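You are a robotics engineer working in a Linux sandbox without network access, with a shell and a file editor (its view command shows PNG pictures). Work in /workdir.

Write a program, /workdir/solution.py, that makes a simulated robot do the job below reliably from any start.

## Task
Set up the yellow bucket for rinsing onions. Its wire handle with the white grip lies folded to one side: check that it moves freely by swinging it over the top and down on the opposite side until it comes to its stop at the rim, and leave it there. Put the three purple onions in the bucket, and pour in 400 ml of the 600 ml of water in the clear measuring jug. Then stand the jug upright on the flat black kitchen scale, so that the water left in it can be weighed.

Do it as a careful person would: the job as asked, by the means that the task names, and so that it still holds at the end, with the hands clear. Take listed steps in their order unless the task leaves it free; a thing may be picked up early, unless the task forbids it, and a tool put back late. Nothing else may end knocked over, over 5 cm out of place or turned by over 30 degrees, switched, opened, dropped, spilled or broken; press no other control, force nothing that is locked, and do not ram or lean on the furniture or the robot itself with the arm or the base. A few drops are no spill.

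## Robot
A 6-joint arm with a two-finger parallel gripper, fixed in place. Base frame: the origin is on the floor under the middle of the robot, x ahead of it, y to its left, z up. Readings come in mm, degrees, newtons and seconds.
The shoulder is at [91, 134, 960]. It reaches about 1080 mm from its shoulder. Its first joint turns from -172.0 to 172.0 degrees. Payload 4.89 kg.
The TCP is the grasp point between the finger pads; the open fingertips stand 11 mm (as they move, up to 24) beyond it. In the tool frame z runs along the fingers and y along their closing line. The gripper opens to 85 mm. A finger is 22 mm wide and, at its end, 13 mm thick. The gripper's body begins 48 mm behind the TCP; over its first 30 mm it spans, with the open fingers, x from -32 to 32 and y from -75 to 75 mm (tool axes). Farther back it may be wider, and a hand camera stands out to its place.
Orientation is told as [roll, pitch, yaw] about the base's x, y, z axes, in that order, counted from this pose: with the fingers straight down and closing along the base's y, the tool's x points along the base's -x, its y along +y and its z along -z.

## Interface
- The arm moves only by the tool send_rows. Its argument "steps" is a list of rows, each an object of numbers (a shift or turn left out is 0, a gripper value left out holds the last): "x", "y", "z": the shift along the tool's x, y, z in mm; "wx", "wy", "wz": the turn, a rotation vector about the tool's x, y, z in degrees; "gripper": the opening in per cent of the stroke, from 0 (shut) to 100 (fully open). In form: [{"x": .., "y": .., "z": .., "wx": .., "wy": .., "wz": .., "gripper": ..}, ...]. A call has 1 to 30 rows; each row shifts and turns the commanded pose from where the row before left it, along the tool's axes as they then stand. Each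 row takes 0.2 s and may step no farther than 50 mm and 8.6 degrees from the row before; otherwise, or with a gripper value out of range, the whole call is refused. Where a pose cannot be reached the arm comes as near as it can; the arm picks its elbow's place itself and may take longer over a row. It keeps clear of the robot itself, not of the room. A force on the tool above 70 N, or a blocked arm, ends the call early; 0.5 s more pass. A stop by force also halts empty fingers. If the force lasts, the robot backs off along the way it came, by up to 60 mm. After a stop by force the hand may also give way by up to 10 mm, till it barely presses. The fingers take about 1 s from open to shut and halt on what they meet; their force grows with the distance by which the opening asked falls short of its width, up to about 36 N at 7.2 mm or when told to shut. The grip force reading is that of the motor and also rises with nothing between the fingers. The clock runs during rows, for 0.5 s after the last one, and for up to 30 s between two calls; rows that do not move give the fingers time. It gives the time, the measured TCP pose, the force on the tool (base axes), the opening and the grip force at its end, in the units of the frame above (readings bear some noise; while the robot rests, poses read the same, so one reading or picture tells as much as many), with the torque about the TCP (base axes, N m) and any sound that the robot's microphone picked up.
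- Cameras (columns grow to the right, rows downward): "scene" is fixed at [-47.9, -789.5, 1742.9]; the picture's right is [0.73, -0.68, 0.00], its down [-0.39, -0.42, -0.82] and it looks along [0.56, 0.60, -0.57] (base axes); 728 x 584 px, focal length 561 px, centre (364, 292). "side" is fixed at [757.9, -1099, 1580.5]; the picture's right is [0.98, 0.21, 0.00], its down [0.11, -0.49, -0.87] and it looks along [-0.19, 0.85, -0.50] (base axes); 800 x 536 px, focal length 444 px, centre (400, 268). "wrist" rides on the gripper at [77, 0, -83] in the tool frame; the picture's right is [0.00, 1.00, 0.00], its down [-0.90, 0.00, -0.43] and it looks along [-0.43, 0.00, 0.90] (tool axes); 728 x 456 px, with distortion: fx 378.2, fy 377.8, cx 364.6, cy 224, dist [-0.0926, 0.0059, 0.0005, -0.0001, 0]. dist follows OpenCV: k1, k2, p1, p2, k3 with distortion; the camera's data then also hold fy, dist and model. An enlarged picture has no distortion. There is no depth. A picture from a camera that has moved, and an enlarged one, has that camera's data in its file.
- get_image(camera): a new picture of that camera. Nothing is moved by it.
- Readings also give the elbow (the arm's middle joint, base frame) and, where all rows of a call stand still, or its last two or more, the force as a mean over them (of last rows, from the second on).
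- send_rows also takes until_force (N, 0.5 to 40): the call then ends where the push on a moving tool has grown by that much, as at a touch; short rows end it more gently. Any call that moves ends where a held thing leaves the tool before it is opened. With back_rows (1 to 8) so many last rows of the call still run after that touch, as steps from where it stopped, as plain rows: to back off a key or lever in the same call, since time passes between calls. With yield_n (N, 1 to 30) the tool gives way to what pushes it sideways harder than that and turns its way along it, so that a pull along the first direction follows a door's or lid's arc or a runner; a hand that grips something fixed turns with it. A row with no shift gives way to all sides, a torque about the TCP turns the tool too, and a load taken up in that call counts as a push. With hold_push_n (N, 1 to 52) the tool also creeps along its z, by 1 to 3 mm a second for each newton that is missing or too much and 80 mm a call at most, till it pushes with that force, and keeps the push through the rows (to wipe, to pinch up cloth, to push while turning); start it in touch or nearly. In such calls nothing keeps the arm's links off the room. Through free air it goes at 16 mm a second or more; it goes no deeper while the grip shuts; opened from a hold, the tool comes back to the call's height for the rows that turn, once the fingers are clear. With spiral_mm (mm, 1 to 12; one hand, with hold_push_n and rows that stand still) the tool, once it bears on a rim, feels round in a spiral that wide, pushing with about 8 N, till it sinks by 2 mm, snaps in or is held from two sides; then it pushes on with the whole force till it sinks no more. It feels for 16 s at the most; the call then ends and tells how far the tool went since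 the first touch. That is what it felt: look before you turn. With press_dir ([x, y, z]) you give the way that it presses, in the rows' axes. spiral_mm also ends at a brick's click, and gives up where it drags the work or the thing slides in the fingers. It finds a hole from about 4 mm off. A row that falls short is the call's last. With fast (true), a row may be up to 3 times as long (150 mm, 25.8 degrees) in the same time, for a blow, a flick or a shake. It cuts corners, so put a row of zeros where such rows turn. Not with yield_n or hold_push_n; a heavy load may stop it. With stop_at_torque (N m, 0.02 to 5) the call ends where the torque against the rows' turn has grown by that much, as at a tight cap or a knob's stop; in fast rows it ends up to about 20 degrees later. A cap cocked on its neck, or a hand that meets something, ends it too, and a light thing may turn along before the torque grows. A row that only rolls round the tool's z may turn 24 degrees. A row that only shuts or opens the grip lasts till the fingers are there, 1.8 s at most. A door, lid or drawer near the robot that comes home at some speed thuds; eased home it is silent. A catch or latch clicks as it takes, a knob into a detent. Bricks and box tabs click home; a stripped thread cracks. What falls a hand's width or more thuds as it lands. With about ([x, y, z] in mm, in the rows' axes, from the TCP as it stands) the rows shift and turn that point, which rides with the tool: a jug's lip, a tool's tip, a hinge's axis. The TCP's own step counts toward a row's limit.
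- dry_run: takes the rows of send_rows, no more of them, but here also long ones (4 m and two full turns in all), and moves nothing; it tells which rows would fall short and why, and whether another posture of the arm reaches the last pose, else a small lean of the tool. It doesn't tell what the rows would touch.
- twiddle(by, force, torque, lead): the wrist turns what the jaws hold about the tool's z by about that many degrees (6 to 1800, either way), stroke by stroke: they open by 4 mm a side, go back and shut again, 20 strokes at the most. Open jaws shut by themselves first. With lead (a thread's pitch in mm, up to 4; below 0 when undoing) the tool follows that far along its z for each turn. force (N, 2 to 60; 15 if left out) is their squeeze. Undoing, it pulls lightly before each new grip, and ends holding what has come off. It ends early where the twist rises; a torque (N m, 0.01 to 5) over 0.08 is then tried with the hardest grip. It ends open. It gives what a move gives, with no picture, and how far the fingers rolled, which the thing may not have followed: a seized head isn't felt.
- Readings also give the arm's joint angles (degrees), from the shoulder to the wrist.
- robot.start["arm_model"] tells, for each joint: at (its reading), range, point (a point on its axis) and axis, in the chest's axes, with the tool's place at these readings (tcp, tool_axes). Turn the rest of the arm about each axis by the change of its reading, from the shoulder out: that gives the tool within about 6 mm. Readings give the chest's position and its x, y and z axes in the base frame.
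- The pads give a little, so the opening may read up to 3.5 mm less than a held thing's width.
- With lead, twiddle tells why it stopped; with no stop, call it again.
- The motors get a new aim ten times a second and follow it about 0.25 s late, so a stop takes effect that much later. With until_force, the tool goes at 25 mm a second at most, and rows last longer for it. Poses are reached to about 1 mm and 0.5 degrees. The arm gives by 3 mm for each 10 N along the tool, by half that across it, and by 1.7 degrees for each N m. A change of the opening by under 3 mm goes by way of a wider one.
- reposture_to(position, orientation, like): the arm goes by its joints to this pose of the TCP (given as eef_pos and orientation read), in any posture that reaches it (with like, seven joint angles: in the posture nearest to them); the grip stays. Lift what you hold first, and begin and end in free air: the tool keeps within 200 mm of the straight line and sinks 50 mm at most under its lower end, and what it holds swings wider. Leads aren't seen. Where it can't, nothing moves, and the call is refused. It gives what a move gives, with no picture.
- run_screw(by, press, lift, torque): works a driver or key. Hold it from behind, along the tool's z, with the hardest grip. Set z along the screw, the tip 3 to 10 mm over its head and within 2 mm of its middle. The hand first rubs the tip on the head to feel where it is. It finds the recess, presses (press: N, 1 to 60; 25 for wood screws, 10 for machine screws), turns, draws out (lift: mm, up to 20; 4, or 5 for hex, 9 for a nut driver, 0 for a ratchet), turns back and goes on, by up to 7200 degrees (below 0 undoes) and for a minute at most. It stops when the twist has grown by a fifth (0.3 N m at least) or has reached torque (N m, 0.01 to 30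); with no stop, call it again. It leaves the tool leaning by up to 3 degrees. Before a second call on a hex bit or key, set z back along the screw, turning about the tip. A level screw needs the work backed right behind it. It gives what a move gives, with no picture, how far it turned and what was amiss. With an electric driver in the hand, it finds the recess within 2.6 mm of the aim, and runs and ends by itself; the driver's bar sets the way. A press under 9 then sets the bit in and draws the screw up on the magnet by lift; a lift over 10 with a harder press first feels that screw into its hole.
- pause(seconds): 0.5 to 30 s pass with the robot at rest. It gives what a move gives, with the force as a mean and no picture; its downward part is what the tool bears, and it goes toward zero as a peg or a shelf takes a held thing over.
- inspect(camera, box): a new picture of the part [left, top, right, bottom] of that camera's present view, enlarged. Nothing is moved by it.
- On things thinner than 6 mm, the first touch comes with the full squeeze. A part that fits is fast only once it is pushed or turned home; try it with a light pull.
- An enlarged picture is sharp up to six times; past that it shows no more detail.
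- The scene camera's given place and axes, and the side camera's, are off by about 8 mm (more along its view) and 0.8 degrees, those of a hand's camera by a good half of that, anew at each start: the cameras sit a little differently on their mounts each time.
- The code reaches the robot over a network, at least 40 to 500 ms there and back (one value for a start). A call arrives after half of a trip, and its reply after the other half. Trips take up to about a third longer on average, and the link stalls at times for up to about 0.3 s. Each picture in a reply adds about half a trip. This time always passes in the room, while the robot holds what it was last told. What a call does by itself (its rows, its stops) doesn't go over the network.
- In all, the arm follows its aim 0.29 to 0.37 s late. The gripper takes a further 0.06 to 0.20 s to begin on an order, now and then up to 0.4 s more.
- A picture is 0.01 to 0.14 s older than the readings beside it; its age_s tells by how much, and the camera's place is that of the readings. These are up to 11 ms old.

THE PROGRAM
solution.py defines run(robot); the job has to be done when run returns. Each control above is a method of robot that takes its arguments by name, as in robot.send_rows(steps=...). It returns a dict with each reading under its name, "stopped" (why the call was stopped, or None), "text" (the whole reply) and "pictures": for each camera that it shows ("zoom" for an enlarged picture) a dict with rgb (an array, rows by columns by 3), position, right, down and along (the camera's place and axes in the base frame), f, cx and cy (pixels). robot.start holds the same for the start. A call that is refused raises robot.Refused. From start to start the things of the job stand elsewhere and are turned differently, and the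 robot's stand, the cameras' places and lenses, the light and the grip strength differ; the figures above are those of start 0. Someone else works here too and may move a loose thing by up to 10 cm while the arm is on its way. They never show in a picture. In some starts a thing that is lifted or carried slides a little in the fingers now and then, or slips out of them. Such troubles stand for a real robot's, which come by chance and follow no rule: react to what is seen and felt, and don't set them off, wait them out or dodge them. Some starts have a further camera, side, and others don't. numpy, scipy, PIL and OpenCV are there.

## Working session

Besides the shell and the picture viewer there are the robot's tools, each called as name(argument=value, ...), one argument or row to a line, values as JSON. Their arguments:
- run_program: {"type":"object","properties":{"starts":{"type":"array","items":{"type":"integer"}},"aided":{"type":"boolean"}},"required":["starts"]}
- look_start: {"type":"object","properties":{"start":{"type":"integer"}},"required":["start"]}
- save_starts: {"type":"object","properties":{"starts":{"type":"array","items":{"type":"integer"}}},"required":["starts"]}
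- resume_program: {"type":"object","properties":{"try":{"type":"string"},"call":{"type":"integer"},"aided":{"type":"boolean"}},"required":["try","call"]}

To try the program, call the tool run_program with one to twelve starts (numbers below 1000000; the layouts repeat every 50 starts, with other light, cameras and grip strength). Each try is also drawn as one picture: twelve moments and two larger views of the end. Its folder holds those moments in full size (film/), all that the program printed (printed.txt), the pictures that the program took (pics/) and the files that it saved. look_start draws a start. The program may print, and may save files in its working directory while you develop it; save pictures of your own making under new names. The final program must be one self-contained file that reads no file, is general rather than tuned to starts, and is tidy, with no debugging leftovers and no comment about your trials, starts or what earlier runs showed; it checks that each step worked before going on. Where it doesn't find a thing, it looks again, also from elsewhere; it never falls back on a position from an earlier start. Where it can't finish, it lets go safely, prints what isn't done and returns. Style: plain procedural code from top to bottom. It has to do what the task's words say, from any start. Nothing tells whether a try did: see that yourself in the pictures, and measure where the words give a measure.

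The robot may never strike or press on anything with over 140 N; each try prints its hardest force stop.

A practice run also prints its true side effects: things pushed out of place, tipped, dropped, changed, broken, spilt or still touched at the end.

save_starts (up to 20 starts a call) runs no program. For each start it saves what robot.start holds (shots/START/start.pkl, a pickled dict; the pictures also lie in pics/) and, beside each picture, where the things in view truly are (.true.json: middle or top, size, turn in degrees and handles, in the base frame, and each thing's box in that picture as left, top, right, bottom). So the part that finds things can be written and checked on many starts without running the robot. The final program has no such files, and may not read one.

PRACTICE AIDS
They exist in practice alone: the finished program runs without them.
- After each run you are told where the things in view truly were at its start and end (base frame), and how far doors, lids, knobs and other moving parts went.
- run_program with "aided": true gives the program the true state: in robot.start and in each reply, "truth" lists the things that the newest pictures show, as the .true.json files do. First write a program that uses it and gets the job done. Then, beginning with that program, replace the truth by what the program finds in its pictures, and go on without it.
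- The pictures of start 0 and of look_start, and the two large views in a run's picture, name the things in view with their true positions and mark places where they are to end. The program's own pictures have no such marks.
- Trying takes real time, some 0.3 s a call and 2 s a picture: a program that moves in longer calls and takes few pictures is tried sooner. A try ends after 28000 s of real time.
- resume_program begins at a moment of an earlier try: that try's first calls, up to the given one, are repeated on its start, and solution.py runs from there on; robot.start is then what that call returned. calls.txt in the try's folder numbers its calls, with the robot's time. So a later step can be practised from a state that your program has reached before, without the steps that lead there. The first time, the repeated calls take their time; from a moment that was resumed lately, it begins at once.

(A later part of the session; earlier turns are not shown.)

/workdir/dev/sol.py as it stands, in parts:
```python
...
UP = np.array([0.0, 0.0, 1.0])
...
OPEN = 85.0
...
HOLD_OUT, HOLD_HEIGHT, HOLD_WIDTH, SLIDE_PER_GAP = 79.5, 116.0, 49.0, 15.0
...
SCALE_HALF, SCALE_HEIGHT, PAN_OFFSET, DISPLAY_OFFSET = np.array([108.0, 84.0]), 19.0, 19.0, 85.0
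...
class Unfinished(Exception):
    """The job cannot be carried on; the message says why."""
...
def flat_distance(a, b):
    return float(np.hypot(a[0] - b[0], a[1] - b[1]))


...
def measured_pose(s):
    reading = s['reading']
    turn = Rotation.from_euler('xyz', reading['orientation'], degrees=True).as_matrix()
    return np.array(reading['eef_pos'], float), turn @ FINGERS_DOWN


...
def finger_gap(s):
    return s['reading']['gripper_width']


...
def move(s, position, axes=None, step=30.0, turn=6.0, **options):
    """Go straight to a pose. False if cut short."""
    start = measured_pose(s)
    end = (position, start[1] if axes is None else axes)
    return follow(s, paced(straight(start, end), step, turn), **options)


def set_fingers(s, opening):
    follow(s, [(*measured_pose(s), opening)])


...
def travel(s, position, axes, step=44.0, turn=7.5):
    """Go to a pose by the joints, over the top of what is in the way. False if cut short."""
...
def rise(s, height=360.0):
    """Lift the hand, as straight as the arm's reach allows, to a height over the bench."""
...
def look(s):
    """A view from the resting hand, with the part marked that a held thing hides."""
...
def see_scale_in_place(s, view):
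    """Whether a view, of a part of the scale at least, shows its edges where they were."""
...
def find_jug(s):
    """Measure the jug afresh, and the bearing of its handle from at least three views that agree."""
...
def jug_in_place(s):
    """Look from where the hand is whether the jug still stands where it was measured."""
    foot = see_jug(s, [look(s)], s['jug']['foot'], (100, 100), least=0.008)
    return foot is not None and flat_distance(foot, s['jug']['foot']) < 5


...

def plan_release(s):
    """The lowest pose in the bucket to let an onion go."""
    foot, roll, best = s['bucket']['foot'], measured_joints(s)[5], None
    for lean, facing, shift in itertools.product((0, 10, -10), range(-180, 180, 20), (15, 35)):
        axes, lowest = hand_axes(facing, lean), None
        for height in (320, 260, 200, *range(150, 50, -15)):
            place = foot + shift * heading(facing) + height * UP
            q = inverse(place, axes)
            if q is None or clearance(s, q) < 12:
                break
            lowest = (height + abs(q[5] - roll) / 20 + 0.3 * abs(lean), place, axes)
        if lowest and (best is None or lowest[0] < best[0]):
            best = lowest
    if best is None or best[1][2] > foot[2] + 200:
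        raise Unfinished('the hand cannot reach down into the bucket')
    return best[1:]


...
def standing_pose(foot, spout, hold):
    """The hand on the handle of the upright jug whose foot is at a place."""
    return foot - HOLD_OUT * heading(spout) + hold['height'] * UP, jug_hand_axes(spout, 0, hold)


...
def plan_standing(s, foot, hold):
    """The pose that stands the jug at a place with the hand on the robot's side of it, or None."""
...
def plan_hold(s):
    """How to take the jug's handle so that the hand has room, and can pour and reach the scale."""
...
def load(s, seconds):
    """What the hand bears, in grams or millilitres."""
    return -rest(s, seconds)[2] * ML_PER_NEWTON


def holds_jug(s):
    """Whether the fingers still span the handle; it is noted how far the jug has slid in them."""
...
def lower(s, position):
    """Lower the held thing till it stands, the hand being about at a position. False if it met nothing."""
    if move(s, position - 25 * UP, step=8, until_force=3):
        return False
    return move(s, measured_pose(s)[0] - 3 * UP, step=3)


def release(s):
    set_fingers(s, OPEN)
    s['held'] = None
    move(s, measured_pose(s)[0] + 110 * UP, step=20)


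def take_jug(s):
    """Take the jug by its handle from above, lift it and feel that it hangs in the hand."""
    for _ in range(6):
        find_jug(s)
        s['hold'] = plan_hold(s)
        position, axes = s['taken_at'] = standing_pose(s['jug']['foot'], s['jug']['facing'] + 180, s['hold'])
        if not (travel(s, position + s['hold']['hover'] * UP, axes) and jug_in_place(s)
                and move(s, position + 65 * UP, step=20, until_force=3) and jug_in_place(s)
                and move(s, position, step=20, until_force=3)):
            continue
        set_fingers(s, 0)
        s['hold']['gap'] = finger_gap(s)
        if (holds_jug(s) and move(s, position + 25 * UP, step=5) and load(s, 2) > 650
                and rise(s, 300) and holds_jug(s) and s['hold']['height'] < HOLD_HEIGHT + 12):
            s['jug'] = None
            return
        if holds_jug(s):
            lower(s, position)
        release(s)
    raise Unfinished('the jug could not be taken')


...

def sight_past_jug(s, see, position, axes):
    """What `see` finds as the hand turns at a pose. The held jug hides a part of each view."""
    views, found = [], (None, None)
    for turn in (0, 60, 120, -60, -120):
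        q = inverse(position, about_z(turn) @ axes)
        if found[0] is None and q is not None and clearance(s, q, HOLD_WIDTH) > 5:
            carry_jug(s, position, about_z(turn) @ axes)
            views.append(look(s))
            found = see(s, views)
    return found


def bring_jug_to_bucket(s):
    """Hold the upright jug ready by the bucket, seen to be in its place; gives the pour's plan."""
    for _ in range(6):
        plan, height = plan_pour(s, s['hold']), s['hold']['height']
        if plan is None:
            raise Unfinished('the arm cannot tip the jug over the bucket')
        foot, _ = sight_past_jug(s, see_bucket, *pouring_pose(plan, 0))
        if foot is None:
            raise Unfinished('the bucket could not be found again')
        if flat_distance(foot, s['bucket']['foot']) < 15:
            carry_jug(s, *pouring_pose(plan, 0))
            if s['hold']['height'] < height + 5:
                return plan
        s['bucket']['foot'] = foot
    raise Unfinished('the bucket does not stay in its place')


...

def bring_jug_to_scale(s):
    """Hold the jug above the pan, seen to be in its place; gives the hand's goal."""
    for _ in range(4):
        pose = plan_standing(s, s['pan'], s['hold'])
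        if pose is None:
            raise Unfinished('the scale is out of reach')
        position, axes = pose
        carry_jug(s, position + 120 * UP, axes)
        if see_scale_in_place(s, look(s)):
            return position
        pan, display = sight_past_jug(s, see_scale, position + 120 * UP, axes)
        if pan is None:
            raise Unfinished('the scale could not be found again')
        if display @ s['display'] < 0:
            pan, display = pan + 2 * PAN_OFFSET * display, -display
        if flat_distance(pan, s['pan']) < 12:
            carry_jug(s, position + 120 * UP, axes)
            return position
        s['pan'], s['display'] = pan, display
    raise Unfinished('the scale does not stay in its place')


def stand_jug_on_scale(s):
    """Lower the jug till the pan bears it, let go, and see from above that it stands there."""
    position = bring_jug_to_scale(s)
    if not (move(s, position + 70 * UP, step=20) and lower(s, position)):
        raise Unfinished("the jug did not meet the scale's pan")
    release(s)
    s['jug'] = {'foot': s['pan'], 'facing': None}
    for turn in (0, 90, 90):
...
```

```bash
cd /workdir && cat src/30_camera.py src/40_things.py
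```

```text
# ---------------------------------------------------------------- the hand's camera

def mounted(picture, mount):
    """A picture with its camera's pose corrected by the mount's shift and turn."""
    axes = np.stack([picture['right'], picture['down'], picture['along']], 1)
    return {'raw': picture, 'rgb': picture['rgb'], 'hidden': np.zeros(picture['rgb'].shape[:2], bool),
            'place': picture['position'] + axes @ mount[:3],
            'axes': axes @ Rotation.from_rotvec(np.radians(mount[3:6])).as_matrix(),
            'focal': np.array([picture['f'], picture.get('fy', picture['f'])]),
            'centre': np.array([picture['cx'], picture['cy']]) - 0.5,
            'dist': picture.get('dist', np.zeros(5))}


def distorted(view, xy):
    k1, k2, p1, p2, k3 = view['dist']
    x, y = xy[:, 0], xy[:, 1]
    r2 = x * x + y * y
    scale = 1 + r2 * (k1 + r2 * (k2 + r2 * k3))
    return np.stack([x * scale + 2 * p1 * x * y + p2 * (r2 + 2 * x * x),
                     y * scale + 2 * p2 * x * y + p1 * (r2 + 2 * y * y)], 1)


def project(view, points):
    """The pixels of points; those behind the camera or far to its side land off the picture."""
    local = (np.reshape(points, (-1, 3)) - view['place']) @ view['axes']
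    xy = local[:, :2] / np.maximum(local[:, 2:], 1e-3)
    beside = np.hypot(xy[:, 0], xy[:, 1]) > 1.5
    xy[beside] = 0
    pixels = view['centre'] + view['focal'] * distorted(view, xy)
    pixels[beside] = -1000
    return pixels.reshape(np.shape(points)[:-1] + (2,))


def in_picture(view, pixels):
    """Which pixels are clear of the picture's edges and of what the hand holds."""
    inside = np.all((pixels > 2) & (pixels < np.array(view['rgb'].shape[1::-1]) - 3), axis=-1)
    columns, rows = np.moveaxis(pixels * inside[..., None], -1, 0).astype(int)
    return inside & ~view['hidden'][rows, columns]


def in_sight(view, points):
    """Which points the picture shows, clear of the fingers too."""
    pixels = project(view, points)
    x, y = np.moveaxis((pixels - view['centre']) / view['focal'], -1, 0)
    return in_picture(view, pixels) & ((y < 0.16) | (np.abs(x) < 0.3))


def rays(view, pixels):
    seen = (np.reshape(pixels, (-1, 2)) - view['centre']) / view['focal']
    xy = seen.copy()
    for _ in range(10):
        xy += seen - distorted(view, xy)
    directions = np.column_stack([xy, np.ones(len(xy))]) @ view['axes'].T
    return directions / np.linalg.norm(directions, axis=1, keepdims=True)


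def on_level(view, pixels, height):
    """Where the rays of pixels meet the level plane at a height."""
    directions = rays(view, pixels)
    return view['place'] + directions * (height - view['place'][2]) / np.minimum(directions[:, 2:], -1e-3)


def sample(image, pixels, outside=0.0):
    """The image's values at pixels, given as an array of rows by columns by 2."""
    maps = np.asarray(pixels, np.float32)
    return cv2.remap(image, maps[..., 0], maps[..., 1], cv2.INTER_LINEAR, borderValue=(outside,) * 4)


def hidden_by(view, pose, balls):
    """The mask of the pixels that balls, given in the tool frame, may cover."""
    rows, columns = view['hidden'].shape
    pixels = np.dstack(np.meshgrid(np.arange(2, columns, 4), np.arange(2, rows, 4)))
    middles = pose[0] + balls[:, :3] @ pose[1].T - view['place']
    misses = np.linalg.norm(np.cross(rays(view, pixels)[:, None], middles), axis=2) - balls[:, 3]
    coarse = (misses.min(axis=1) < 8).reshape(pixels.shape[:2])
    return cv2.resize(coarse.astype(np.uint8), (columns, rows)) > 0


def look(s):
    """A view from the resting hand, with the part marked that a held thing hides."""
    rest(s, 0.5)
    view = mounted(s['robot'].get_image(camera='wrist')['pictures']['wrist'], s['mount'])
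    if s['held'] is not None:
        view['hidden'] = hidden_by(view, measured_pose(s), s['held'])
    return view


def viewpoint(target, facing, slant, distance):
    """The pose whose camera sees a target, clear of the fingers, on a line `slant` from plumb."""
    axes = hand_axes(facing, slant - 16.0)
    sight = about_z(facing) @ about_y(-slant) @ -UP
    return target - distance * sight - axes @ CAMERA_PLACE, axes


def go_to_view(s, target, facing, slant, distance, leeway=45):
    """Go to the free viewpoint that is most like the one asked for. False if there is none."""
    changes = itertools.product(range(-leeway, leeway + 1, 15), (0, -10, 10, 20, 30), (1, 0.88, 1.15, 0.76))
    for turn, more, scale in sorted(changes, key=lambda c: 20 * abs(c[0]) / leeway + abs(c[1]) + 80 * abs(c[2] - 1)):
        pose = viewpoint(target, facing + turn, slant + more, distance * scale)
        q = inverse(*pose)
        if q is not None and clearance(s, q) > 35:
            return travel(s, *pose)
    return False


def hand_facing(s):
    return bearing(-measured_pose(s)[1][:, 0])


# ---------------------------------------------------------------- seeing the bucket

def yellow_mask(s, view):
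    rgb = cv2.GaussianBlur(view['rgb'].astype(np.float32), (0, 0), 0.8)
    red, yellow = tints(rgb, s['wood'])
    strong = rgb[..., 1] - rgb[..., 2] * s['wood'][1] / s['wood'][2] > 22
    return cv2.morphologyEx(((yellow > 0.26) & (red < 0.4) & strong).astype(np.uint8), cv2.MORPH_OPEN, np.ones((3, 3)))


def outline_rays(s, views):
    """Origins and directions of the rays along the outlines of large yellow patches, and their patch's number."""
    origins, directions = [np.zeros((0, 3))], [np.zeros((0, 3))]
    for view in views:
        for contour in cv2.findContours(yellow_mask(s, view), cv2.RETR_EXTERNAL, cv2.CHAIN_APPROX_NONE)[0]:
            pixels = contour[::3, 0].astype(float)
            pixels = pixels[in_picture(view, pixels)]
            if cv2.contourArea(contour) > 5000:
                directions.append(rays(view, pixels))
                origins.append(np.tile(view['place'], (len(pixels), 1)))
    patches = np.repeat(range(len(origins)), [len(part) for part in origins])
    return np.vstack(origins), np.vstack(directions), patches


def outline_misses(s, outline, middle, spout=None):
    """By how much each ray passes outside a bucket that stands at a place."""
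    origins, directions, _ = outline
    heights, radii = BUCKET_OUTLINE.T
    lengths = (s['bench'] + heights[:, None] - origins[:, 2]) / np.minimum(directions[:, 2], -1e-3)
    x, y = (origins[:, i] + lengths * directions[:, i] - middle[i] for i in (0, 1))
    misses = np.hypot(x, y) - radii[:, None]
    if spout is not None:
        aside = wrapped(np.degrees(np.arctan2(y[-1], x[-1])) - spout)
        misses[-1] -= SPOUT_JUT * np.exp(-(aside / SPOUT_SPREAD) ** 2)
    return misses.min(axis=0) * np.abs(directions[:, 2])


def agreement(misses, spread=1.5):
    return np.sum(np.exp(-0.5 * (misses / spread) ** 2))


def fit_bucket(s, outline, near, spout=None):
    """The foot of the bucket that fits the outline, looked for near a place; or None.

    Rays well inside the bucket's shape do not count against it: they edge what is in front of it.
    Nor do patches that lie wholly outside it: they are other yellow things.
    """
    fits = []
    for spreads in ((8, 4, 2), (2,)):
        middle = near[:2]
        for spread in spreads:
            middle = least_squares(lambda m: outline_misses(s, outline, m, spout), middle,
                                   loss='arctan', f_scale=spread, x_scale=0.01).x
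        fits.append((middle, outline_misses(s, outline, middle, spout)))
    middle, misses = max(fits, key=lambda fit: agreement(fit[1]))
    counted = (misses > -4) & np.isin(outline[2], outline[2][misses < 4])
    return np.append(middle, s['bench']) if agreement(misses) > max(40, 0.45 * counted.sum()) else None


def see_bucket(s, views):
    """The bucket's foot and the bearing of its spout; None for what the views do not show."""
    outline = outline_rays(s, views)
    if len(outline[0]) < 80:
        return None, None
    sparse = tuple(part[::len(part) // 80] for part in outline)
    places = level_grid(BENCH_MIDDLE, BENCH_HALF, 18.0, 0).reshape(-1, 3)
    misses = [outline_misses(s, sparse, place) for place in places]
    foot = fit_bucket(s, outline, places[np.argmax([agreement(m, 9) - 0.5 * np.sum(m > 18) for m in misses])])
    if foot is None:
        return None, None
    spout = max(range(0, 360, 3), key=lambda angle: agreement(outline_misses(s, outline, foot, angle)))
    if agreement(outline_misses(s, outline, foot, spout)) < agreement(outline_misses(s, outline, foot)) + 8:
        return foot, None
    *middle, spout = least_squares(lambda v: outline_misses(s, outline, v[:2], v[2]), [*foot[:2], spout],
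                                   loss='arctan', f_scale=2).x
    return np.append(middle, s['bench']), spout


def grip_middle(bucket, facing):
    return bucket['foot'] + GRIP_PLACE[0] * heading(facing) + GRIP_PLACE[1] * UP


def see_grip(s, view, facing):
    """Whether the white grip lies at the rim, on the side of the bucket with a given bearing."""
    middle, hinge = grip_middle(s['bucket'], facing), heading(facing + 90)
    across = unit(np.cross(hinge, view['place'] - middle))
    across *= np.sign(across @ (heading(facing) - UP))
    along, out = np.meshgrid(np.arange(-36, 37, 3.0), np.arange(-8, 26, 1.0))
    points = middle + along[..., None] * hinge + out[..., None] * across
    rgb = sample(view['rgb'], project(view, points))
    red, yellow = tints(rgb, s['wood'])
    white = (np.abs(red + 0.06) < 0.08) & (yellow < -0.05) & (yellow > -0.3) & (rgb[..., 1] > 0.5 * s['wood'][1])
    shares = white.mean(axis=1)
    return max(shares[row - 3:row].min() - shares[row + 6:row + 10].mean() for row in range(10, 23)) > 0.45


def see_bare_wall(s, view, facing):
    """Whether a view from outside shows only the bucket's yellow wall where the grip would lie."""
    middle = grip_middle(s['bucket'], facing)
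    points = middle + 3 * heading(facing) + np.arange(-30, 31, 3)[None, :, None] * heading(facing + 90)
    outside = unit(view['place'] - middle) @ heading(facing) > 0.15
    return outside and sample(yellow_mask(s, view), project(view, points)).mean() > 0.8


def see_free_mouth(s, view):
    """Whether a view from above shows no wire or grip across the bucket's mouth."""
    points = level_grid(s['bucket']['foot'], (BUCKET_RIM, BUCKET_RIM), 1.0, s['bench'] + BUCKET_HEIGHT)
    mouth = in_sight(view, points) & (np.linalg.norm((points - s['bucket']['foot'])[..., :2], axis=2) < BUCKET_RIM - 20)
    rgb = sample(view['rgb'], project(view, points))
    pale = (tints(rgb, s['wood'])[1] < 0.15) & (rgb[..., 1] > 0.4 * s['wood'][1])
    return mouth.mean() > 0.3 and pale[mouth].mean() < 0.005


# ---------------------------------------------------------------- seeing the onions

def onion_discs(s, view, points, in_bucket=False):
    """The points of a flat grid at which the view shows the middle of an onion.

    Onions are reddish discs of the right size, and much of each is purple, save in the bucket's yellow light.
    """
    red, yellow = tints(cv2.GaussianBlur(view['rgb'], (0, 0), 1.0), s['wood'])
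    if in_bucket:
        reddish = purple = (red > 0.1) & (red - yellow / 2 > 0.17)
    else:
        reddish, purple = (red > 0.17) & (yellow < -0.04), yellow < -0.17 - 0.12 * red
    pixels, step = project(view, points), np.linalg.norm(points[0, 1] - points[0, 0])
    mask, purple = (sample(part.astype(np.uint8), pixels) for part in (reddish, purple))
    mask = cv2.morphologyEx(mask, cv2.MORPH_CLOSE, np.ones((5, 5) if in_bucket else (9, 9)))
    for contour in cv2.findContours(mask, cv2.RETR_CCOMP, cv2.CHAIN_APPROX_SIMPLE)[0]:
        if cv2.contourArea(contour) * step ** 2 < 600:
            cv2.drawContours(mask, [contour], 0, 1, cv2.FILLED)
    depth, onions = cv2.distanceTransform(mask, cv2.DIST_L2, 5) * step, []
    while depth.max() > 0.65 * ONION_RADIUS:
        radius, peak = depth.max(), points[np.unravel_index(depth.argmax(), depth.shape)]
        away = np.linalg.norm(points - peak, axis=2)
        if radius < 1.3 * ONION_RADIUS and purple[away < radius].mean() > 0.3:
            onions.append(points[(away < radius + 4) & (depth > radius / 2)].mean(axis=0))
        depth[away < (1.2 if in_bucket else 1.5) * radius] = 0
    return onions


def see_onions(s, view):
    """The onions that lie on the bench, outside the bucket."""
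    onions = onion_discs(s, view, level_grid(BENCH_MIDDLE, BENCH_HALF, 1.5, s['bench'] + ONION_RADIUS))
    return [onion for onion in onions if not s['bucket'] or flat_distance(onion, s['bucket']['foot']) > BUCKET_FOOT]


def see_onions_in_bucket(s, view):
    floor = level_grid(s['bucket']['foot'], (BUCKET_RIM, BUCKET_RIM), 1.5, s['bench'] + ONION_RADIUS + 4)
    return onion_discs(s, view, floor, in_bucket=True)


def see_onion_at(s, view, place):
    """The middle of the onion that lies near a place, measured across the line of sight; or None."""
    sight = unit(place - view['place'])
    right, offsets = unit(np.cross(view['axes'][:, 1], sight)), np.arange(-70, 70, 1.0)
    points = place + offsets[None, :, None] * right + offsets[:, None, None] * np.cross(sight, right)
    near = [onion for onion in onion_discs(s, view, points) if np.linalg.norm(onion - place) < 15]
    return np.append(near[0][:2], place[2]) if near else None


# ---------------------------------------------------------------- seeing the jug

def on_rings(values, radius, width, step):
    """For each point of a grid, the mean of the values on a circle around it."""
    count = np.ceil((radius + width) / step)
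    away = np.hypot(*np.mgrid[-count:count + 1, -count:count + 1]) * step
    kernel = np.clip((width / 2 - np.abs(away - radius)) / step + 0.5, 0, 1)
    return cv2.filter2D(values.astype(np.float32), -1, kernel / kernel.sum(), borderType=cv2.BORDER_CONSTANT)


def dark_lines(view, points, step):
    """How much each point of a level grid looks like part of a fine dark line."""
    shade = np.log(sample(view['rgb'], project(view, points)).sum(axis=2, dtype=np.float32) + 10)
    return in_sight(view, points) * np.clip(cv2.GaussianBlur(shade, (0, 0), 3 / step) - shade, -0.06, 0.06)


def see_jug(s, views, middle=BENCH_MIDDLE, half=BENCH_HALF, least=0.034, step=1.5):
    """The foot of the full jug, or None.

    It is known by the dark ring in its bottom, and by the dark edge and the greyness of its water.
    """
    floor = level_grid(middle, half, step, s['bench'])
    ring, water = floor + JUG_RING_HEIGHT * UP, floor + JUG_WATER_HEIGHT * UP
    ring_lines, water_lines = (sum(dark_lines(view, points, step) for view in views) for points in (ring, water))
    grey, seen = 0, 0
    for view in views:
        shown = in_sight(view, water)
        grey += shown * np.clip(-sum(tints(sample(view['rgb'], project(view, water)), s['wood'])), -0.05, 0.25)
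        seen += shown
    marks = (on_rings(ring_lines, JUG_RING, 1.6, step), on_rings(water_lines, JUG_WATER - 1.5, 1.6, step),
             on_rings(grey, JUG_WATER - 3, 4, step) - on_rings(grey, JUG_WATER + 4, 4, step))
    scores = np.cbrt(np.prod(np.maximum(marks, 0), axis=0)) / np.sqrt(np.maximum(on_rings(seen, JUG_WATER, 4, step), 0.3))
    return floor[np.unravel_index(scores.argmax(), scores.shape)] if scores.max() > least else None


def handle_scores(s, view, foot):
    """For each whole bearing, how much the view looks as if the jug's handle stuck out there.

    The clear plastic shows as a bar that is greyer than wood, and lighter than dark things.
    """
    rgb = cv2.GaussianBlur(view['rgb'].astype(np.float32), (0, 0), 1.5)
    outs, tangents = (np.array([heading(angle + turn) for angle in range(360)]) for turn in (0, 90))
    line = foot + np.arange(66, 99, 2)[:, None, None] * outs + (JUG_HEIGHT - 14) * UP
    strips = np.array([sample(rgb, project(view, line + aside * tangents)) for aside in (-16, -6, 0, 6, 16)])
    shown = in_sight(view, line - 16 * tangents) & in_sight(view, line + 16 * tangents)
    greyness, lightness = -sum(tints(strips, s['wood'])), np.log(strips[..., 1] + 4)
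    dark = np.all(strips[[0, 4], ..., 1] < 0.55 * s['wood'][1], axis=0)
    marks = np.where(dark, lightness / 2.5, greyness)
    contrast = np.minimum(marks[1:3].mean(axis=0) - marks[0], marks[2:4].mean(axis=0) - marks[4])
    return np.mean(shown * np.clip(contrast, -0.02, 0.06), axis=0)


def best_bearing(scores):
    """The bearing at which the scores peak, or None if no peak stands out."""
    aside = wrapped(np.arange(360) - scores.argmax())
    if scores.max() < max(0.015, 2 * scores[np.abs(aside) > 20].max()):
        return None
    weights = np.maximum(scores - scores.max() / 2, 0) * (np.abs(aside) < 12)
    return float(wrapped(scores.argmax() + np.average(aside, weights=weights)))


# ---------------------------------------------------------------- seeing the scale

def oblong_kernel(half, angle, step):
    offsets = np.arange(-np.ceil(160 / step), np.ceil(160 / step) + 1) * step
    x, y = np.meshgrid(offsets, offsets)
    along, across = (np.abs(x * way[0] + y * way[1]) for way in (heading(angle), heading(angle + 90)))
    return np.clip(np.minimum(half[0] - along, half[1] - across) / step + 0.5, 0, 1).astype(np.float32)


def wood_and_darkest(s, views, points):
    """At which points some view shows wood, and how dark against wood the darkest view shows them."""
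    wood, darkest = np.zeros(points.shape[:2], np.float32), np.full(points.shape[:2], np.inf)
    for view in views:
        rgb, shown = sample(cv2.blur(view['rgb'], (3, 3)), project(view, points)), in_sight(view, points)
        wood = np.maximum(wood, shown & (sum(tints(rgb, s['wood'])) > -0.08) & (rgb[..., 0] > 0.5 * s['wood'][0]))
        darkest = np.where(shown, np.minimum(darkest, rgb.max(axis=2) / s['wood'].max()), darkest)
    return wood, darkest


def see_scale(s, views, step=4.0):
    """The middle of the scale's pan and the way to its display, or None for both.

    The scale is a black oblong with wood around it.
    """
    points = level_grid(BENCH_MIDDLE, BENCH_HALF + 150, step, s['bench'] + SCALE_HEIGHT)
    wood, darkest = wood_and_darkest(s, views, points)
    black, best = ((darkest < 0.45) & (wood == 0)).astype(np.float32), (0.0, None, None)
    for angle in range(0, 180, 5):
        body = oblong_kernel(SCALE_HALF, angle, step)
        border = oblong_kernel(SCALE_HALF + 14, angle, step) - body
        scores = (cv2.filter2D(black - 3 * wood, -1, body / body.sum(), borderType=cv2.BORDER_CONSTANT)
                  + cv2.filter2D(wood - black, -1, border / border.sum(), borderType=cv2.BORDER_CONSTANT))
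        if scores.max() > best[0]:
            best = (scores.max(), points[np.unravel_index(scores.argmax(), scores.shape)], heading(angle))
    score, centre, way = best
    if score < 0.9:
        return None, None
    along, across = (points - centre) @ way, (points - centre) @ np.cross(UP, way)
    lit = np.isfinite(darkest) & (darkest > 0.55) & (np.abs(across) < 30) & (np.abs(np.abs(along) - DISPLAY_OFFSET) < 12)
    way = way if np.sum(np.sign(along[lit])) >= 0 else -way
    return centre - PAN_OFFSET * way, way


def see_scale_in_place(s, view):
    """Whether a view, of a part of the scale at least, shows its edges where they were."""
    middle, way = s['pan'] + PAN_OFFSET * s['display'], s['display']
    points = level_grid(middle, (170, 170), 2.0, middle[2])
    wood, darkest = wood_and_darkest(s, [view], points)
    outside = np.max(np.abs((points - middle) @ np.stack([way, np.cross(UP, way)], 1)) - SCALE_HALF, axis=2)
    inner, outer = (np.isfinite(darkest) & (outside > least) & (outside < least + 15) for least in (-27, 12))
    return min(inner.sum(), outer.sum()) > 200 and max(wood[inner].mean(), np.mean(darkest[outer] < 0.45)) < 0.06


def see_jug_on_pan(s, view, step=1.5):
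    """Whether a view from above shows the jug's water, a bluish disc, upon the scale's pan."""
    points = level_grid(s['pan'], (90, 90), step, s['pan'][2] + JUG_REST_HEIGHT)
    blue = -tints(sample(view['rgb'], project(view, points)), s['wood'])[0]
    scores = on_rings(blue, JUG_REST - 4, 5, step) - on_rings(blue, JUG_REST + 5, 5, step)
    return scores[np.linalg.norm((points - s['pan'])[..., :2], axis=2) < 28].max() > 0.05


# ---------------------------------------------------------------- seeing what else stands there

def see_clutter(s, views, step=12.0):
    """Points that fill what else stands near the onions: the room through which no view shows wood."""
    floor = level_grid(BENCH_MIDDLE, BENCH_HALF + [40, 150], step, s['bench'])
    points = floor + np.arange(4, 290, step)[:, None, None, None] * UP
    free, seen = np.zeros((2, *points.shape[:3]), int)
    for view in views:
        wood = cv2.erode(is_wood(cv2.blur(view['rgb'], (5, 5)), s['wood']).astype(np.float32), np.ones((3, 3)))
        free += (sample(wood, project(view, points.reshape(-1, floor.shape[1], 3))) > 0.5).reshape(free.shape)
        seen += in_sight(view, points)
    top = cv2.morphologyEx((2 * free[0] > np.maximum(seen[0], 2)).astype(np.uint8), cv2.MORPH_OPEN, np.ones((3, 3)))
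    cv2.fillConvexPoly(top, cv2.convexHull(cv2.findNonZero(top)), 1)
    filled = np.logical_and.accumulate((free == 0) & (seen > 0), axis=0) & (cv2.erode(top, np.ones((3, 3))) > 0)

    def away(place):
        return np.linalg.norm((floor - place)[..., :2], axis=2)

    to_onion = np.min([away(onion) for onion in s['onions']], axis=0)
    filled &= (to_onion > ONION_RADIUS + 14) & (to_onion < 250) & (away(s['pan']) > 160)
    filled &= (away(s['bucket']['foot']) > BUCKET_RIM + 50) & (away(s['jug']['foot']) > JUG_BAR + 15)
    return cKDTree(points[filled]) if filled.any() else None
```

```bash
cd /workdir && cp -r src dev/src_043 && python3 - <<'EOF'
p='src/70_jug.py'; t=open(p).read()
old=t[t.index('def take_jug(s):'):t.index('def sight_past_jug')]
new='''def lift_jug(s):
    """Grip the handle and lift it; whether the jug then hangs in the hand."""
    position = s['taken_at'][0]
    if not move(s, position, step=20, until_force=3):
        return False
    set_fingers(s, 0)
    s['hold']['gap'] = finger_gap(s)
    return (holds_jug(s) and move(s, position + 25 * UP, step=5) and load(s, 2) > 250
            and rise(s, 300) and holds_jug(s))


def take_jug(s):
    """Come down on the jug's handle, looking again at each stage, and lift the jug."""
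    for _ in range(6):
        find_jug(s)
        s['hold'] = plan_hold(s)
        position, axes = s['taken_at'] = standing_pose(s['jug']['foot'], s['jug']['facing'] + 180, s['hold'])
        if not (travel(s, position + s['hold']['hover'] * UP, axes) and jug_in_place(s)
                and move(s, position + 65 * UP, step=20, until_force=3) and jug_in_place(s)):
            continue
        if lift_jug(s) and s['hold']['height'] < HOLD_HEIGHT + 12:
            s['jug'] = None
            return
        if holds_jug(s):
            lower(s, position)
        release(s)
    raise Unfinished('the jug could not be taken')


def grip_jug_anew(s):
    """Stand the jug where it was taken, and grip its handle lower down again."""
    position, axes = s['taken_at']
    if travel(s, position + 90 * UP, axes, step=25, turn=4) and holds_jug(s) and lower(s, position):
        set_fingers(s, OPEN)
        if lift_jug(s):
            return
    raise Unfinished('the jug slid in the fingers and could not be gripped anew')


def carry_jug(s, position, axes):
    """Carry the jug to a pose, with a new grip if it has slid far in the fingers."""
    if s['hold']['height'] > HOLD_HEIGHT + 22:
        grip_jug_anew(s)
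    if not (travel(s, position, axes, step=25, turn=4) and holds_jug(s)):
        raise Unfinished('the jug slipped or was stopped on its way')


'''
t=t.replace(old,new)
t=t.replace("if s['hold']['height'] < height + 5:","if abs(s['hold']['height'] - height) < 5:")
old=t[t.index('def bring_jug_to_scale(s):'):t.index("    release(s)\n    s['jug'] = {'foot': s['pan']")]
new='''def bring_jug_to_scale(s):
    """Hold the jug above the pan, seen to be in its place."""
    for _ in range(4):
        pose = plan_standing(s, s['pan'], s['hold'])
        if pose is None:
            raise Unfinished('the scale is out of reach')
        above, axes = pose[0] + 120 * UP, pose[1]
        carry_jug(s, above, axes)
        if see_scale_in_place(s, look(s)):
            return
        pan, display = sight_past_jug(s, see_scale, above, axes)
        if pan is None:
            raise Unfinished('the scale could not be found again')
        if display @ s['display'] < 0:
            pan, display = pan + 2 * PAN_OFFSET * display, -display
        if flat_distance(pan, s['pan']) < 12:
            carry_jug(s, above, axes)
            return
        s['pan'], s['display'] = pan, display
    raise Unfinished('the scale does not stay in its place')


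def stand_jug_on_scale(s):
    """Lower the jug till the pan bears it, let go, and see from above that it stands there."""
    bring_jug_to_scale(s)
    position = np.append(measured_pose(s)[0][:2], s['pan'][2] + s['hold']['height'])
    if not (move(s, position + 50 * UP, step=20) and lower(s, position)):
        raise Unfinished("the jug did not meet the scale's pan")
'''
t=t.replace(old,new)
open(p,'w').write(t)
EOF
diff dev/src_043/70_jug.py src/70_jug.py | head -120
cat > dev/inject2.py <<'EOF'

_once=set()
_lift=lift_jug
def lift_jug(s):
    if 'l' in _once: return _lift(s)
    _once.add('l'); p,a=s['taken_at']; s['taken_at']=(p+18*a[:,2]*-1,a); r=_lift(s); s['taken_at']=(p,a); print('gap',s['hold']['gap']); s['real']=s['hold']['gap']+1.6
    return r
def _fake(s):
    if 'f' not in _once: _once.add('f'); s['hold']['gap']=s['real']; holds_jug(s); print('height',s['hold']['height'])
_which=int(abs(float(np.random.default_rng().uniform(0,2))))
_pour,_stand=pour,stand_jug_on_scale
def pour(s):
    if _which==0: _fake(s)
    else: s['hold']['gap']=s['real']-0.4; holds_jug(s)
    return _pour(s)
def stand_jug_on_scale(s):
    _fake(s); return _stand(s)
_anew=grip_jug_anew
def grip_jug_anew(s):
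    print('regrip at',s['reading']['t']); _anew(s); print('gap now',s['hold']['gap'],s['reading']['t'])
EOF
cat src/*.py dev/inject2.py dev/logwrap.py > solution.py; cat src/*.py > dev/sol.py; python3 -m pyflakes dev/sol.py; python3 -c "import ast;ast.parse(open('solution.py').read())"
```

```text
106a107,117
> def lift_jug(s):
>     """Grip the handle and lift it; whether the jug then hangs in the hand."""
>     position = s['taken_at'][0]
>     if not move(s, position, step=20, until_force=3):
>         return False
>     set_fingers(s, 0)
>     s['hold']['gap'] = finger_gap(s)
>     return (holds_jug(s) and move(s, position + 25 * UP, step=5) and load(s, 2) > 250
>             and rise(s, 300) and holds_jug(s))
> 
> 
108c119
<     """Take the jug by its handle from above, lift it and feel that it hangs in the hand."""
---
>     """Come down on the jug's handle, looking again at each stage, and lift the jug."""
114,115c125
<                 and move(s, position + 65 * UP, step=20, until_force=3) and jug_in_place(s)
<                 and move(s, position, step=20, until_force=3)):
---
>                 and move(s, position + 65 * UP, step=20, until_force=3) and jug_in_place(s)):
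117,120c127
<         set_fingers(s, 0)
<         s['hold']['gap'] = finger_gap(s)
<         if (holds_jug(s) and move(s, position + 25 * UP, step=5) and load(s, 2) > 650
<                 and rise(s, 300) and holds_jug(s) and s['hold']['height'] < HOLD_HEIGHT + 12):
---
>         if lift_jug(s) and s['hold']['height'] < HOLD_HEIGHT + 12:
128a136,145
> def grip_jug_anew(s):
>     """Stand the jug where it was taken, and grip its handle lower down again."""
>     position, axes = s['taken_at']
>     if travel(s, position + 90 * UP, axes, step=25, turn=4) and holds_jug(s) and lower(s, position):
>         set_fingers(s, OPEN)
>         if lift_jug(s):
>             return
>     raise Unfinished('the jug slid in the fingers and could not be gripped anew')
> 
> 
129a147,149
>     """Carry the jug to a pose, with a new grip if it has slid far in the fingers."""
>     if s['hold']['height'] > HOLD_HEIGHT + 22:
>         grip_jug_anew(s)
157c177
<             if s['hold']['height'] < height + 5:
---
>             if abs(s['hold']['height'] - height) < 5:
202c222
<     """Hold the jug above the pan, seen to be in its place; gives the hand's goal."""
---
>     """Hold the jug above the pan, seen to be in its place."""
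207,208c227,228
<         position, axes = pose
<         carry_jug(s, position + 120 * UP, axes)
---
>         above, axes = pose[0] + 120 * UP, pose[1]
>         carry_jug(s, above, axes)
210,211c230,231
<             return position
<         pan, display = sight_past_jug(s, see_scale, position + 120 * UP, axes)
---
>             return
>         pan, display = sight_past_jug(s, see_scale, above, axes)
217,218c237,238
<             carry_jug(s, position + 120 * UP, axes)
<             return position
---
>             carry_jug(s, above, axes)
>             return
225,226c245,247
<     position = bring_jug_to_scale(s)
<     if not (move(s, position + 70 * UP, step=20) and lower(s, position)):
---
>     bring_jug_to_scale(s)
>     position = np.append(measured_pose(s)[0][:2], s['pan'][2] + s['hold']['height'])
>     if not (move(s, position + 50 * UP, step=20) and lower(s, position)):
python3.13: No module named pyflakes
```

```bash
cd /workdir && cat > dev/slides2.py <<'EOF'
import pickle,glob,sys,numpy as np
out=[]
for d in sorted(glob.glob('/workdir/runs/0[34]*')):
    try: L=pickle.load(open(d+'/log.pkl','rb'))
    except Exception: continue
    ks=[k for k,(n,kw,r) in enumerate(L) if n=='send_rows' and kw.get('until_force') and r['stopped'] and 44<r['gripper_width']<51 and r.get('gripper_force',0)>15]
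    if not ks: continue
    k=ks[-1]; j=k
    while 44<L[j][2].get('gripper_width',48)<51: j-=1
    j+=1
    while 'gripper_width' not in L[j][2]: j+=1
    g0=L[j][2]['gripper_width']; z0=L[j][2]['eef_pos'][2]; g=L[k][2]['gripper_width']; z=L[k][2]['eef_pos'][2]
    out.append((round(15*(g0-g),0),round(z-19-z0,1),d.split('/')[-1]))
for o in sorted(out): print(o,end='; ')
EOF
python3 dev/slides2.py
```

```text
(-12.0, 1.2, '038_start311'); (-6.0, -0.2, '041_start343'); (-6.0, 3.5, '037_start238'); (-5.0, -0.4, '041_start345'); (-5.0, 1.7, '038_start301'); (-3.0, 0.1, '040_start330'); (-3.0, 0.6, '037_start246'); (-2.0, -0.6, '041_start339'); (-1.0, 0.0, '038_start306'); (0.0, -1.1, '032_start62'); (0.0, -0.8, '037_start112'); (0.0, -0.8, '038_start303'); (0.0, -0.8, '040_start333'); (0.0, -0.7, '038_start308'); (0.0, -0.6, '037_start231'); (0.0, -0.6, '040_start348'); (0.0, -0.6, '040_start371'); (0.0, -0.5, '033_start66'); (0.0, -0.5, '037_start226'); (0.0, -0.4, '040_start324'); (0.0, -0.3, '033_start64'); (0.0, -0.3, '037_start244'); (0.0, -0.3, '043_start44'); (0.0, -0.2, '037_start222'); (0.0, -0.2, '040_start358'); (0.0, -0.1, '037_start202'); (0.0, 0.0, '038_start320'); (0.0, 0.2, '040_start325'); (0.0, 0.3, '038_start309'); (0.0, 0.3, '043_start32'); (0.0, 0.6, '040_start323'); (0.0, 0.6, '041_start382'); (0.0, 0.7, '033_start65'); (0.0, 0.7, '041_start349'); (0.0, 1.0, '041_start398'); (0.0, 1.2, '041_start335'); (0.0, 4.4, '043_start10'); (0.0, 6.5, '041_start340'); (0.0, 7.9, '038_start321'); (6.0, 3.1, '037_start241'); (8.0, 1.9, '033_start68'); (9.0, 3.8, '037_start236'); (9.0, 10.2, '037_start213'); (9.0, 11.1, '038_start304'); (10.0, 2.9, '038_start310'); (10.0, 3.2, '041_start368'); (11.0, 6.5, '033_start69'); (13.0, 11.5, '040_start337'); (13.0, 23.1, '040_start328');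 (16.0, 12.8, '038_start300'); (19.0, 10.6, '037_start227'); (19.0, 12.8, '038_start307'); (21.0, 12.9, '041_start342'); (21.0, 13.4, '041_start334'); (21.0, 24.1, '033_start67'); (22.0, 15.6, '033_start105'); (24.0, 11.3, '040_start329'); (25.0, 13.9, '043_start3'); (26.0, 14.8, '041_start347'); 
```

run_program(
  starts=[19,3,10,44,27,36],
)

```text
start 19: the program ran to its end; ended at 503 s after 175 calls; force stops 0; side effects: none; picture: runs/044_start19/film.png
truly, at the start (base frame, mm): bucket handle middle [585.0, 18.0, 1138.0], turned to -93.0 degrees (shut 93.0, open -93.0); red onion middle [572.0, -209.0, 932.0], turned 150.0 degrees; bucket middle [561.0, 148.0, 1032.0], turned -170.0 degrees; red onion middle [701.0, -186.0, 931.0], turned -171.0 degrees; red onion middle [766.0, -342.0, 926.0], turned 65.0 degrees; measuring jug middle [520.0, -367.0, 972.0], turned 76.0 degrees; kitchen scale pan top [612.0, -600.0, 918.0], turned -90.0 degrees
truly, at the end (base frame, mm): bucket handle middle [539.0, 281.0, 1138.0], turned to 93.0 degrees (shut 93.0, open -93.0); red onion middle [581.0, 147.0, 935.0], turned 152.0 degrees; bucket middle [561.0, 150.0, 1032.0], turned -170.0 degrees; red onion middle [518.0, 135.0, 934.0], turned -152.0 degrees; red onion middle [567.0, 86.0, 932.0], turned 64.0 degrees; measuring jug middle [599.0, -581.0, 990.0], turned 127.0 degrees; kitchen scale pan top [612.0, -600.0, 918.0], turned -90.0 degrees; kitchen scale middle [594.0, -600.0, 909.0], turned -90.0 degrees; large sizing ring middle [810.0, -664.0, 949.0], turned 0.0 degrees; small sizing ring middle [655.0, -759.0, 936.0], turned 0.0 degrees; kitchen scale tare button middle [508.0, -655.0, 919.0], slid to -0.0 (shut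 0.0, open 2.0); marker pen middle [824.0, -500.0, 909.0], turned -82.0 degrees; lid middle [974.0, -570.0, 996.0], turned -90.0 degrees; onion middle [816.0, -824.0, 941.0], turned 0.0 degrees; onion middle [882.0, -780.0, 944.0], turned 0.0 degrees; sample box middle [974.0, -570.0, 949.0], turned -90.0 degrees
truly, parts that move: bucket handle turns from 93 (shut) to -93 (open) degrees: -93 at the start, -93 to 93 on the way, 93 at the end; spray bottle trigger turns from 0 (shut) to 20 (open) degrees: -0 at the start, -0 to -0 on the way, -0 at the end; left packing bench drawer slides from 0 (shut) to 415 (open) mm: 0 at the start, 0 to 0 on the way, 0 at the end; kitchen scale tare button slides from 0 (shut) to 2 (open) mm: -0 at the start, -0 to -0 on the way, -0 at the end; right packing bench drawer slides from 0 (shut) to 415 (open) mm: 0 at the start, 0 to 0 on the way, 0 at the end
gap 48.1
height 140.00000000000003
regrip at 300.4
gap now 48.9 328.8
The job is done; 404 ml were poured.

start 3: the program ran to its end; ended at 600 s after 187 calls; force stops 0; side effects: jug tipped; spilled 212 ml or g; jug was dropped, not set down; something was spilt; picture: runs/044_start3/film.png
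truly, at the start (base frame, mm): bucket handle middle [549.0, 105.0, 1138.0], turned to -93.0 degrees (shut 93.0, open -93.0); red onion middle [567.0, -171.0, 932.0], turned -12.0 degrees; bucket middle [569.0, 236.0, 1032.0], turned 171.0 degrees; red onion middle [653.0, -12.0, 931.0], turned -102.0 degrees; red onion middle [770.0, -146.0, 926.0], turned 165.0 degrees; measuring jug middle [629.0, -359.0, 972.0], turned -13.0 degrees; kitchen scale pan top [612.0, -550.0, 918.0], turned -90.0 degrees
truly, at the end (base frame, mm): bucket handle middle [595.0, 369.0, 1138.0], turned to 93.0 degrees (shut 93.0, open -93.0); red onion middle [584.0, 202.0, 936.0], turned 70.0 degrees; bucket middle [573.0, 238.0, 1032.0], turned 171.0 degrees; red onion middle [525.0, 296.0, 927.0], turned -140.0 degrees; red onion middle [603.0, 262.0, 931.0], turned -113.0 degrees; measuring jug middle [551.0, 41.0, 48.0], turned 72.0 degrees; kitchen scale pan top [612.0, -550.0, 918.0], turned -90.0 degrees; spray bottle trigger middle [1004.0, -133.0, 1125.0], turned to -0.0 degrees (shut 0.0, open 20.0)
truly, parts that move: bucket handle turns from 93 (shut) to -93 (open) degrees: -93 at the start, -93 to 93 on the way, 93 at the end; kitchen scale tare button slides from 0 (shut) to 2 (open) mm: -0 at the start, -0 to -0 on the way, -0 at the end; spray bottle trigger turns from 0 (shut) to 20 (open) degrees: -0 at the start, -0 to -0 on the way, -0 at the end; left packing bench drawer slides from 0 (shut) to 415 (open) mm: 0 at the start, 0 to 0 on the way, 0 at the end
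gap 48.4
height 151.0
regrip at 589.8
Not done: stand the jug on the scale. Why: the jug slid in the fingers and could not be gripped anew.

start 10: the program ran to its end; ended at 516 s after 175 calls; force stops 0; side effects: none; picture: runs/044_start10/film.png
truly, at the start (base frame, mm): bucket handle middle [713.0, 164.0, 1138.0], turned to -93.0 degrees (shut 93.0, open -93.0); red onion middle [728.0, -47.0, 932.0], turned -22.0 degrees; bucket middle [582.0, 186.0, 1032.0], turned -99.0 degrees; red onion middle [696.0, -200.0, 931.0], turned 100.0 degrees; red onion middle [828.0, -328.0, 926.0], turned -165.0 degrees; measuring jug middle [499.0, -304.0, 972.0], turned 82.0 degrees; kitchen scale pan top [612.0, -550.0, 918.0], turned -90.0 degrees
truly, at the end (base frame, mm): bucket handle middle [451.0, 211.0, 1138.0], turned to 93.0 degrees (shut 93.0, open -93.0); red onion middle [617.0, 257.0, 932.0], turned -36.0 degrees; bucket middle [582.0, 190.0, 1032.0], turned -99.0 degrees; red onion middle [603.0, 164.0, 935.0], turned 146.0 degrees; red onion middle [569.0, 212.0, 931.0], turned -161.0 degrees; measuring jug middle [603.0, -535.0, 990.0], turned 132.0 degrees; kitchen scale pan top [612.0, -550.0, 918.0], turned -90.0 degrees; kitchen scale middle [594.0, -550.0, 909.0], turned -90.0 degrees; large sizing ring middle [810.0, -614.0, 949.0], turned 0.0 degrees; small sizing ring middle [655.0, -709.0, 936.0], turned 0.0 degrees; kitchen scale tare button middle [508.0, -605.0, 919.0], slid to -0.0 (shut 0.0, open 2.0); marker pen middle [824.0, -450.0, 909.0], turned -82.0 degrees; lid middle [974.0, -520.0, 996.0], turned -90.0 degrees; onion middle [816.0, -774.0, 941.0], turned 0.0 degrees; onion middle [882.0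, -730.0, 944.0], turned 0.0 degrees; sample box middle [974.0, -520.0, 949.0], turned -90.0 degrees
truly, parts that move: bucket handle turns from 93 (shut) to -93 (open) degrees: -93 at the start, -93 to 93 on the way, 93 at the end; spray bottle trigger turns from 0 (shut) to 20 (open) degrees: -0 at the start, -0 to -0 on the way, -0 at the end; kitchen scale tare button slides from 0 (shut) to 2 (open) mm: -0 at the start, -0 to -0 on the way, -0 at the end; left packing bench drawer slides from 0 (shut) to 415 (open) mm: 0 at the start, 0 to 0 on the way, 0 at the end
gap 48.4
height 149.00000000000006
regrip at 313.2
gap now 48.6 339.2
The job is done; 392 ml were poured.

start 44: the program ran to its end; ended at 561 s after 181 calls; force stops 0; side effects: none; picture: runs/044_start44/film.png
truly, at the start (base frame, mm): bucket handle middle [776.0, 297.0, 1138.0], turned to -93.0 degrees (shut 93.0, open -93.0); red onion middle [573.0, -120.0, 932.0], turned -125.0 degrees; bucket middle [651.0, 253.0, 1032.0], turned -71.0 degrees; red onion middle [780.0, -232.0, 931.0], turned -167.0 degrees; red onion middle [878.0, -334.0, 926.0], turned -7.0 degrees; measuring jug middle [548.0, -285.0, 972.0], turned 88.0 degrees; kitchen scale pan top [662.0, -550.0, 918.0], turned -90.0 degrees
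truly, at the end (base frame, mm): bucket handle middle [516.0, 214.0, 1138.0], turned to 93.0 degrees (shut 93.0, open -93.0); red onion middle [658.0, 256.0, 936.0], turned -91.0 degrees; bucket middle [642.0, 254.0, 1032.0], turned -72.0 degrees; red onion middle [621.0, 198.0, 934.0], turned 150.0 degrees; red onion middle [587.0, 305.0, 932.0], turned 3.0 degrees; measuring jug middle [650.0, -536.0, 990.0], turned 134.0 degrees; kitchen scale pan top [662.0, -550.0, 918.0], turned -90.0 degrees; kitchen scale middle [644.0, -550.0, 909.0], turned -90.0 degrees; large sizing ring middle [860.0, -614.0, 949.0], turned 0.0 degrees; small sizing ring middle [705.0, -709.0, 936.0], turned 0.0 degrees; kitchen scale tare button middle [558.0, -605.0, 919.0], slid to -0.0 (shut 0.0, open 2.0); marker pen middle [874.0, -450.0, 909.0], turned -82.0 degrees; lid middle [1024.0, -520.0, 996.0], turned -90.0 degrees; onion middle [866.0, -774.0, 941.0], turned 0.0 degrees; onion middle [932.0, -730.0, 944.0], turned 0.0 degrees; sample box middle [1024.0, -520.0, 949.0], turned -90.0 degrees
truly, parts that move: bucket handle turns from 93 (shut) to -93 (open) degrees: -93 at the start, -93 to 93 on the way, 93 at the end; kitchen scale tare button slides from 0 (shut) to 2 (open) mm: -0 at the start, -0 to -0 on the way, -0 at the end; spray bottle trigger turns from 0 (shut) to 20 (open) degrees: -0 at the start, -0 to -0 on the way, -0 at the end; left packing bench drawer slides from 0 (shut) to 415 (open) mm: 0 at the start, 0 to 0 on the way, 0 at the end; right packing bench drawer slides from 0 (shut) to 415 (open) mm: 0 at the start, 0 to 0 on the way, 0 at the end
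gap 48.0
height 140.00000000000003
regrip at 506.5
gap now 48.7 537.9
The job is done; 391 ml were poured.

start 27: the program ran to its end; ended at 526 s after 176 calls; force stops 0; side effects: none; picture: runs/044_start27/film.png
truly, at the start (base frame, mm): bucket handle middle [710.0, 126.0, 1138.0], turned to -93.0 degrees (shut 93.0, open -93.0); red onion middle [509.0, -86.0, 932.0], turned -48.0 degrees; bucket middle [578.0, 135.0, 1032.0], turned -94.0 degrees; red onion middle [662.0, -160.0, 931.0], turned 13.0 degrees; red onion middle [798.0, -140.0, 926.0], turned 1.0 degrees; measuring jug middle [661.0, -278.0, 972.0], turned -1.0 degrees; kitchen scale pan top [612.0, -550.0, 918.0], turned -90.0 degrees
truly, at the end (base frame, mm): bucket handle middle [443.0, 146.0, 1138.0], turned to 93.0 degrees (shut 93.0, open -93.0); red onion middle [592.0, 128.0, 936.0], turned -20.0 degrees; bucket middle [576.0, 137.0, 1032.0], turned -94.0 degrees; red onion middle [529.0, 108.0, 934.0], turned 1.0 degrees; red onion middle [576.0, 69.0, 932.0], turned 39.0 degrees; measuring jug middle [602.0, -535.0, 990.0], turned 136.0 degrees; kitchen scale pan top [612.0, -550.0, 918.0], turned -90.0 degrees; kitchen scale middle [594.0, -550.0, 909.0], turned -90.0 degrees; large sizing ring middle [810.0, -614.0, 949.0], turned 0.0 degrees; small sizing ring middle [655.0, -709.0, 936.0], turned 0.0 degrees; kitchen scale tare button middle [508.0, -605.0, 919.0], slid to -0.0 (shut 0.0, open 2.0); marker pen middle [824.0, -450.0, 909.0], turned -82.0 degrees; lid middle [974.0, -520.0, 996.0], turned -90.0 degrees; onion middle [816.0, -774.0, 941.0], turned 0.0 degrees; onion middle [882.0, -730.0, 944.0], turned 0.0 degrees; sample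 box middle [974.0, -520.0, 949.0], turned -90.0 degrees
truly, parts that move: bucket handle turns from 93 (shut) to -93 (open) degrees: -93 at the start, -93 to 93 on the way, 93 at the end; spray bottle trigger turns from 0 (shut) to 20 (open) degrees: -0 at the start, -0 to -0 on the way, -0 at the end; kitchen scale tare button slides from 0 (shut) to 2 (open) mm: -0 at the start, -0 to -0 on the way, -0 at the end; left packing bench drawer slides from 0 (shut) to 415 (open) mm: 0 at the start, 0 to 0 on the way, 0 at the end; right packing bench drawer slides from 0 (shut) to 415 (open) mm: 0 at the start, 0 to 0 on the way, 0 at the end
gap 48.5
height 140.00000000000003
regrip at 320.0
gap now 49.2 347.6
The job is done; 393 ml were poured.

start 36: the program ran to its end; ended at 563 s after 180 calls; force stops 0; side effects: none; picture: runs/044_start36/film.png
truly, at the start (base frame, mm): bucket handle middle [703.0, 330.0, 1138.0], turned to -93.0 degrees (shut 93.0, open -93.0); red onion middle [480.0, -31.0, 932.0], turned -62.0 degrees; bucket middle [580.0, 280.0, 1032.0], turned -68.0 degrees; red onion middle [738.0, -42.0, 931.0], turned -169.0 degrees; red onion middle [808.0, -256.0, 926.0], turned -111.0 degrees; measuring jug middle [659.0, -230.0, 972.0], turned 123.0 degrees; kitchen scale pan top [612.0, -500.0, 918.0], turned -90.0 degrees
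truly, at the end (base frame, mm): bucket handle middle [449.0, 234.0, 1138.0], turned to 93.0 degrees (shut 93.0, open -93.0); red onion middle [590.0, 287.0, 936.0], turned -28.0 degrees; bucket middle [573.0, 282.0, 1032.0], turned -69.0 degrees; red onion middle [528.0, 271.0, 934.0], turned 138.0 degrees; red onion middle [570.0, 357.0, 928.0], turned 35.0 degrees; measuring jug middle [604.0, -484.0, 990.0], turned 137.0 degrees; kitchen scale pan top [612.0, -500.0, 918.0], turned -90.0 degrees; large sizing ring middle [810.0, -564.0, 949.0], turned 0.0 degrees; kitchen scale middle [594.0, -500.0, 909.0], turned -90.0 degrees; small sizing ring middle [655.0, -659.0, 936.0], turned 0.0 degrees; kitchen scale tare button middle [508.0, -555.0, 919.0], slid to -0.0 (shut 0.0, open 2.0); marker pen middle [824.0, -400.0, 909.0], turned -82.0 degrees; lid middle [974.0, -470.0, 996.0], turned -90.0 degrees; onion middle [816.0, -724.0, 941.0], turned 0.0 degrees; onion middle [882.0, -680.0, 944.0], turned 0.0 degrees; sample box middle [974.0, -470.0, 949.0], turned -90.0 degrees
truly, parts that move: bucket handle turns from 93 (shut) to -93 (open) degrees: -93 at the start, -93 to 93 on the way, 93 at the end; kitchen scale tare button slides from 0 (shut) to 2 (open) mm: -0 at the start, -0 to -0 on the way, -0 at the end; spray bottle trigger turns from 0 (shut) to 20 (open) degrees: -0 at the start, -0 to -0 on the way, -0 at the end; left packing bench drawer slides from 0 (shut) to 415 (open) mm: 0 at the start, 0 to 0 on the way, 0 at the end; right packing bench drawer slides from 0 (shut) to 415 (open) mm: 0 at the start, 0 to 0 on the way, 0 at the end
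gap 48.3
height 140.00000000000003
regrip at 507.6
gap now 49.3 540.6
The job is done; 401 ml were poured.
```

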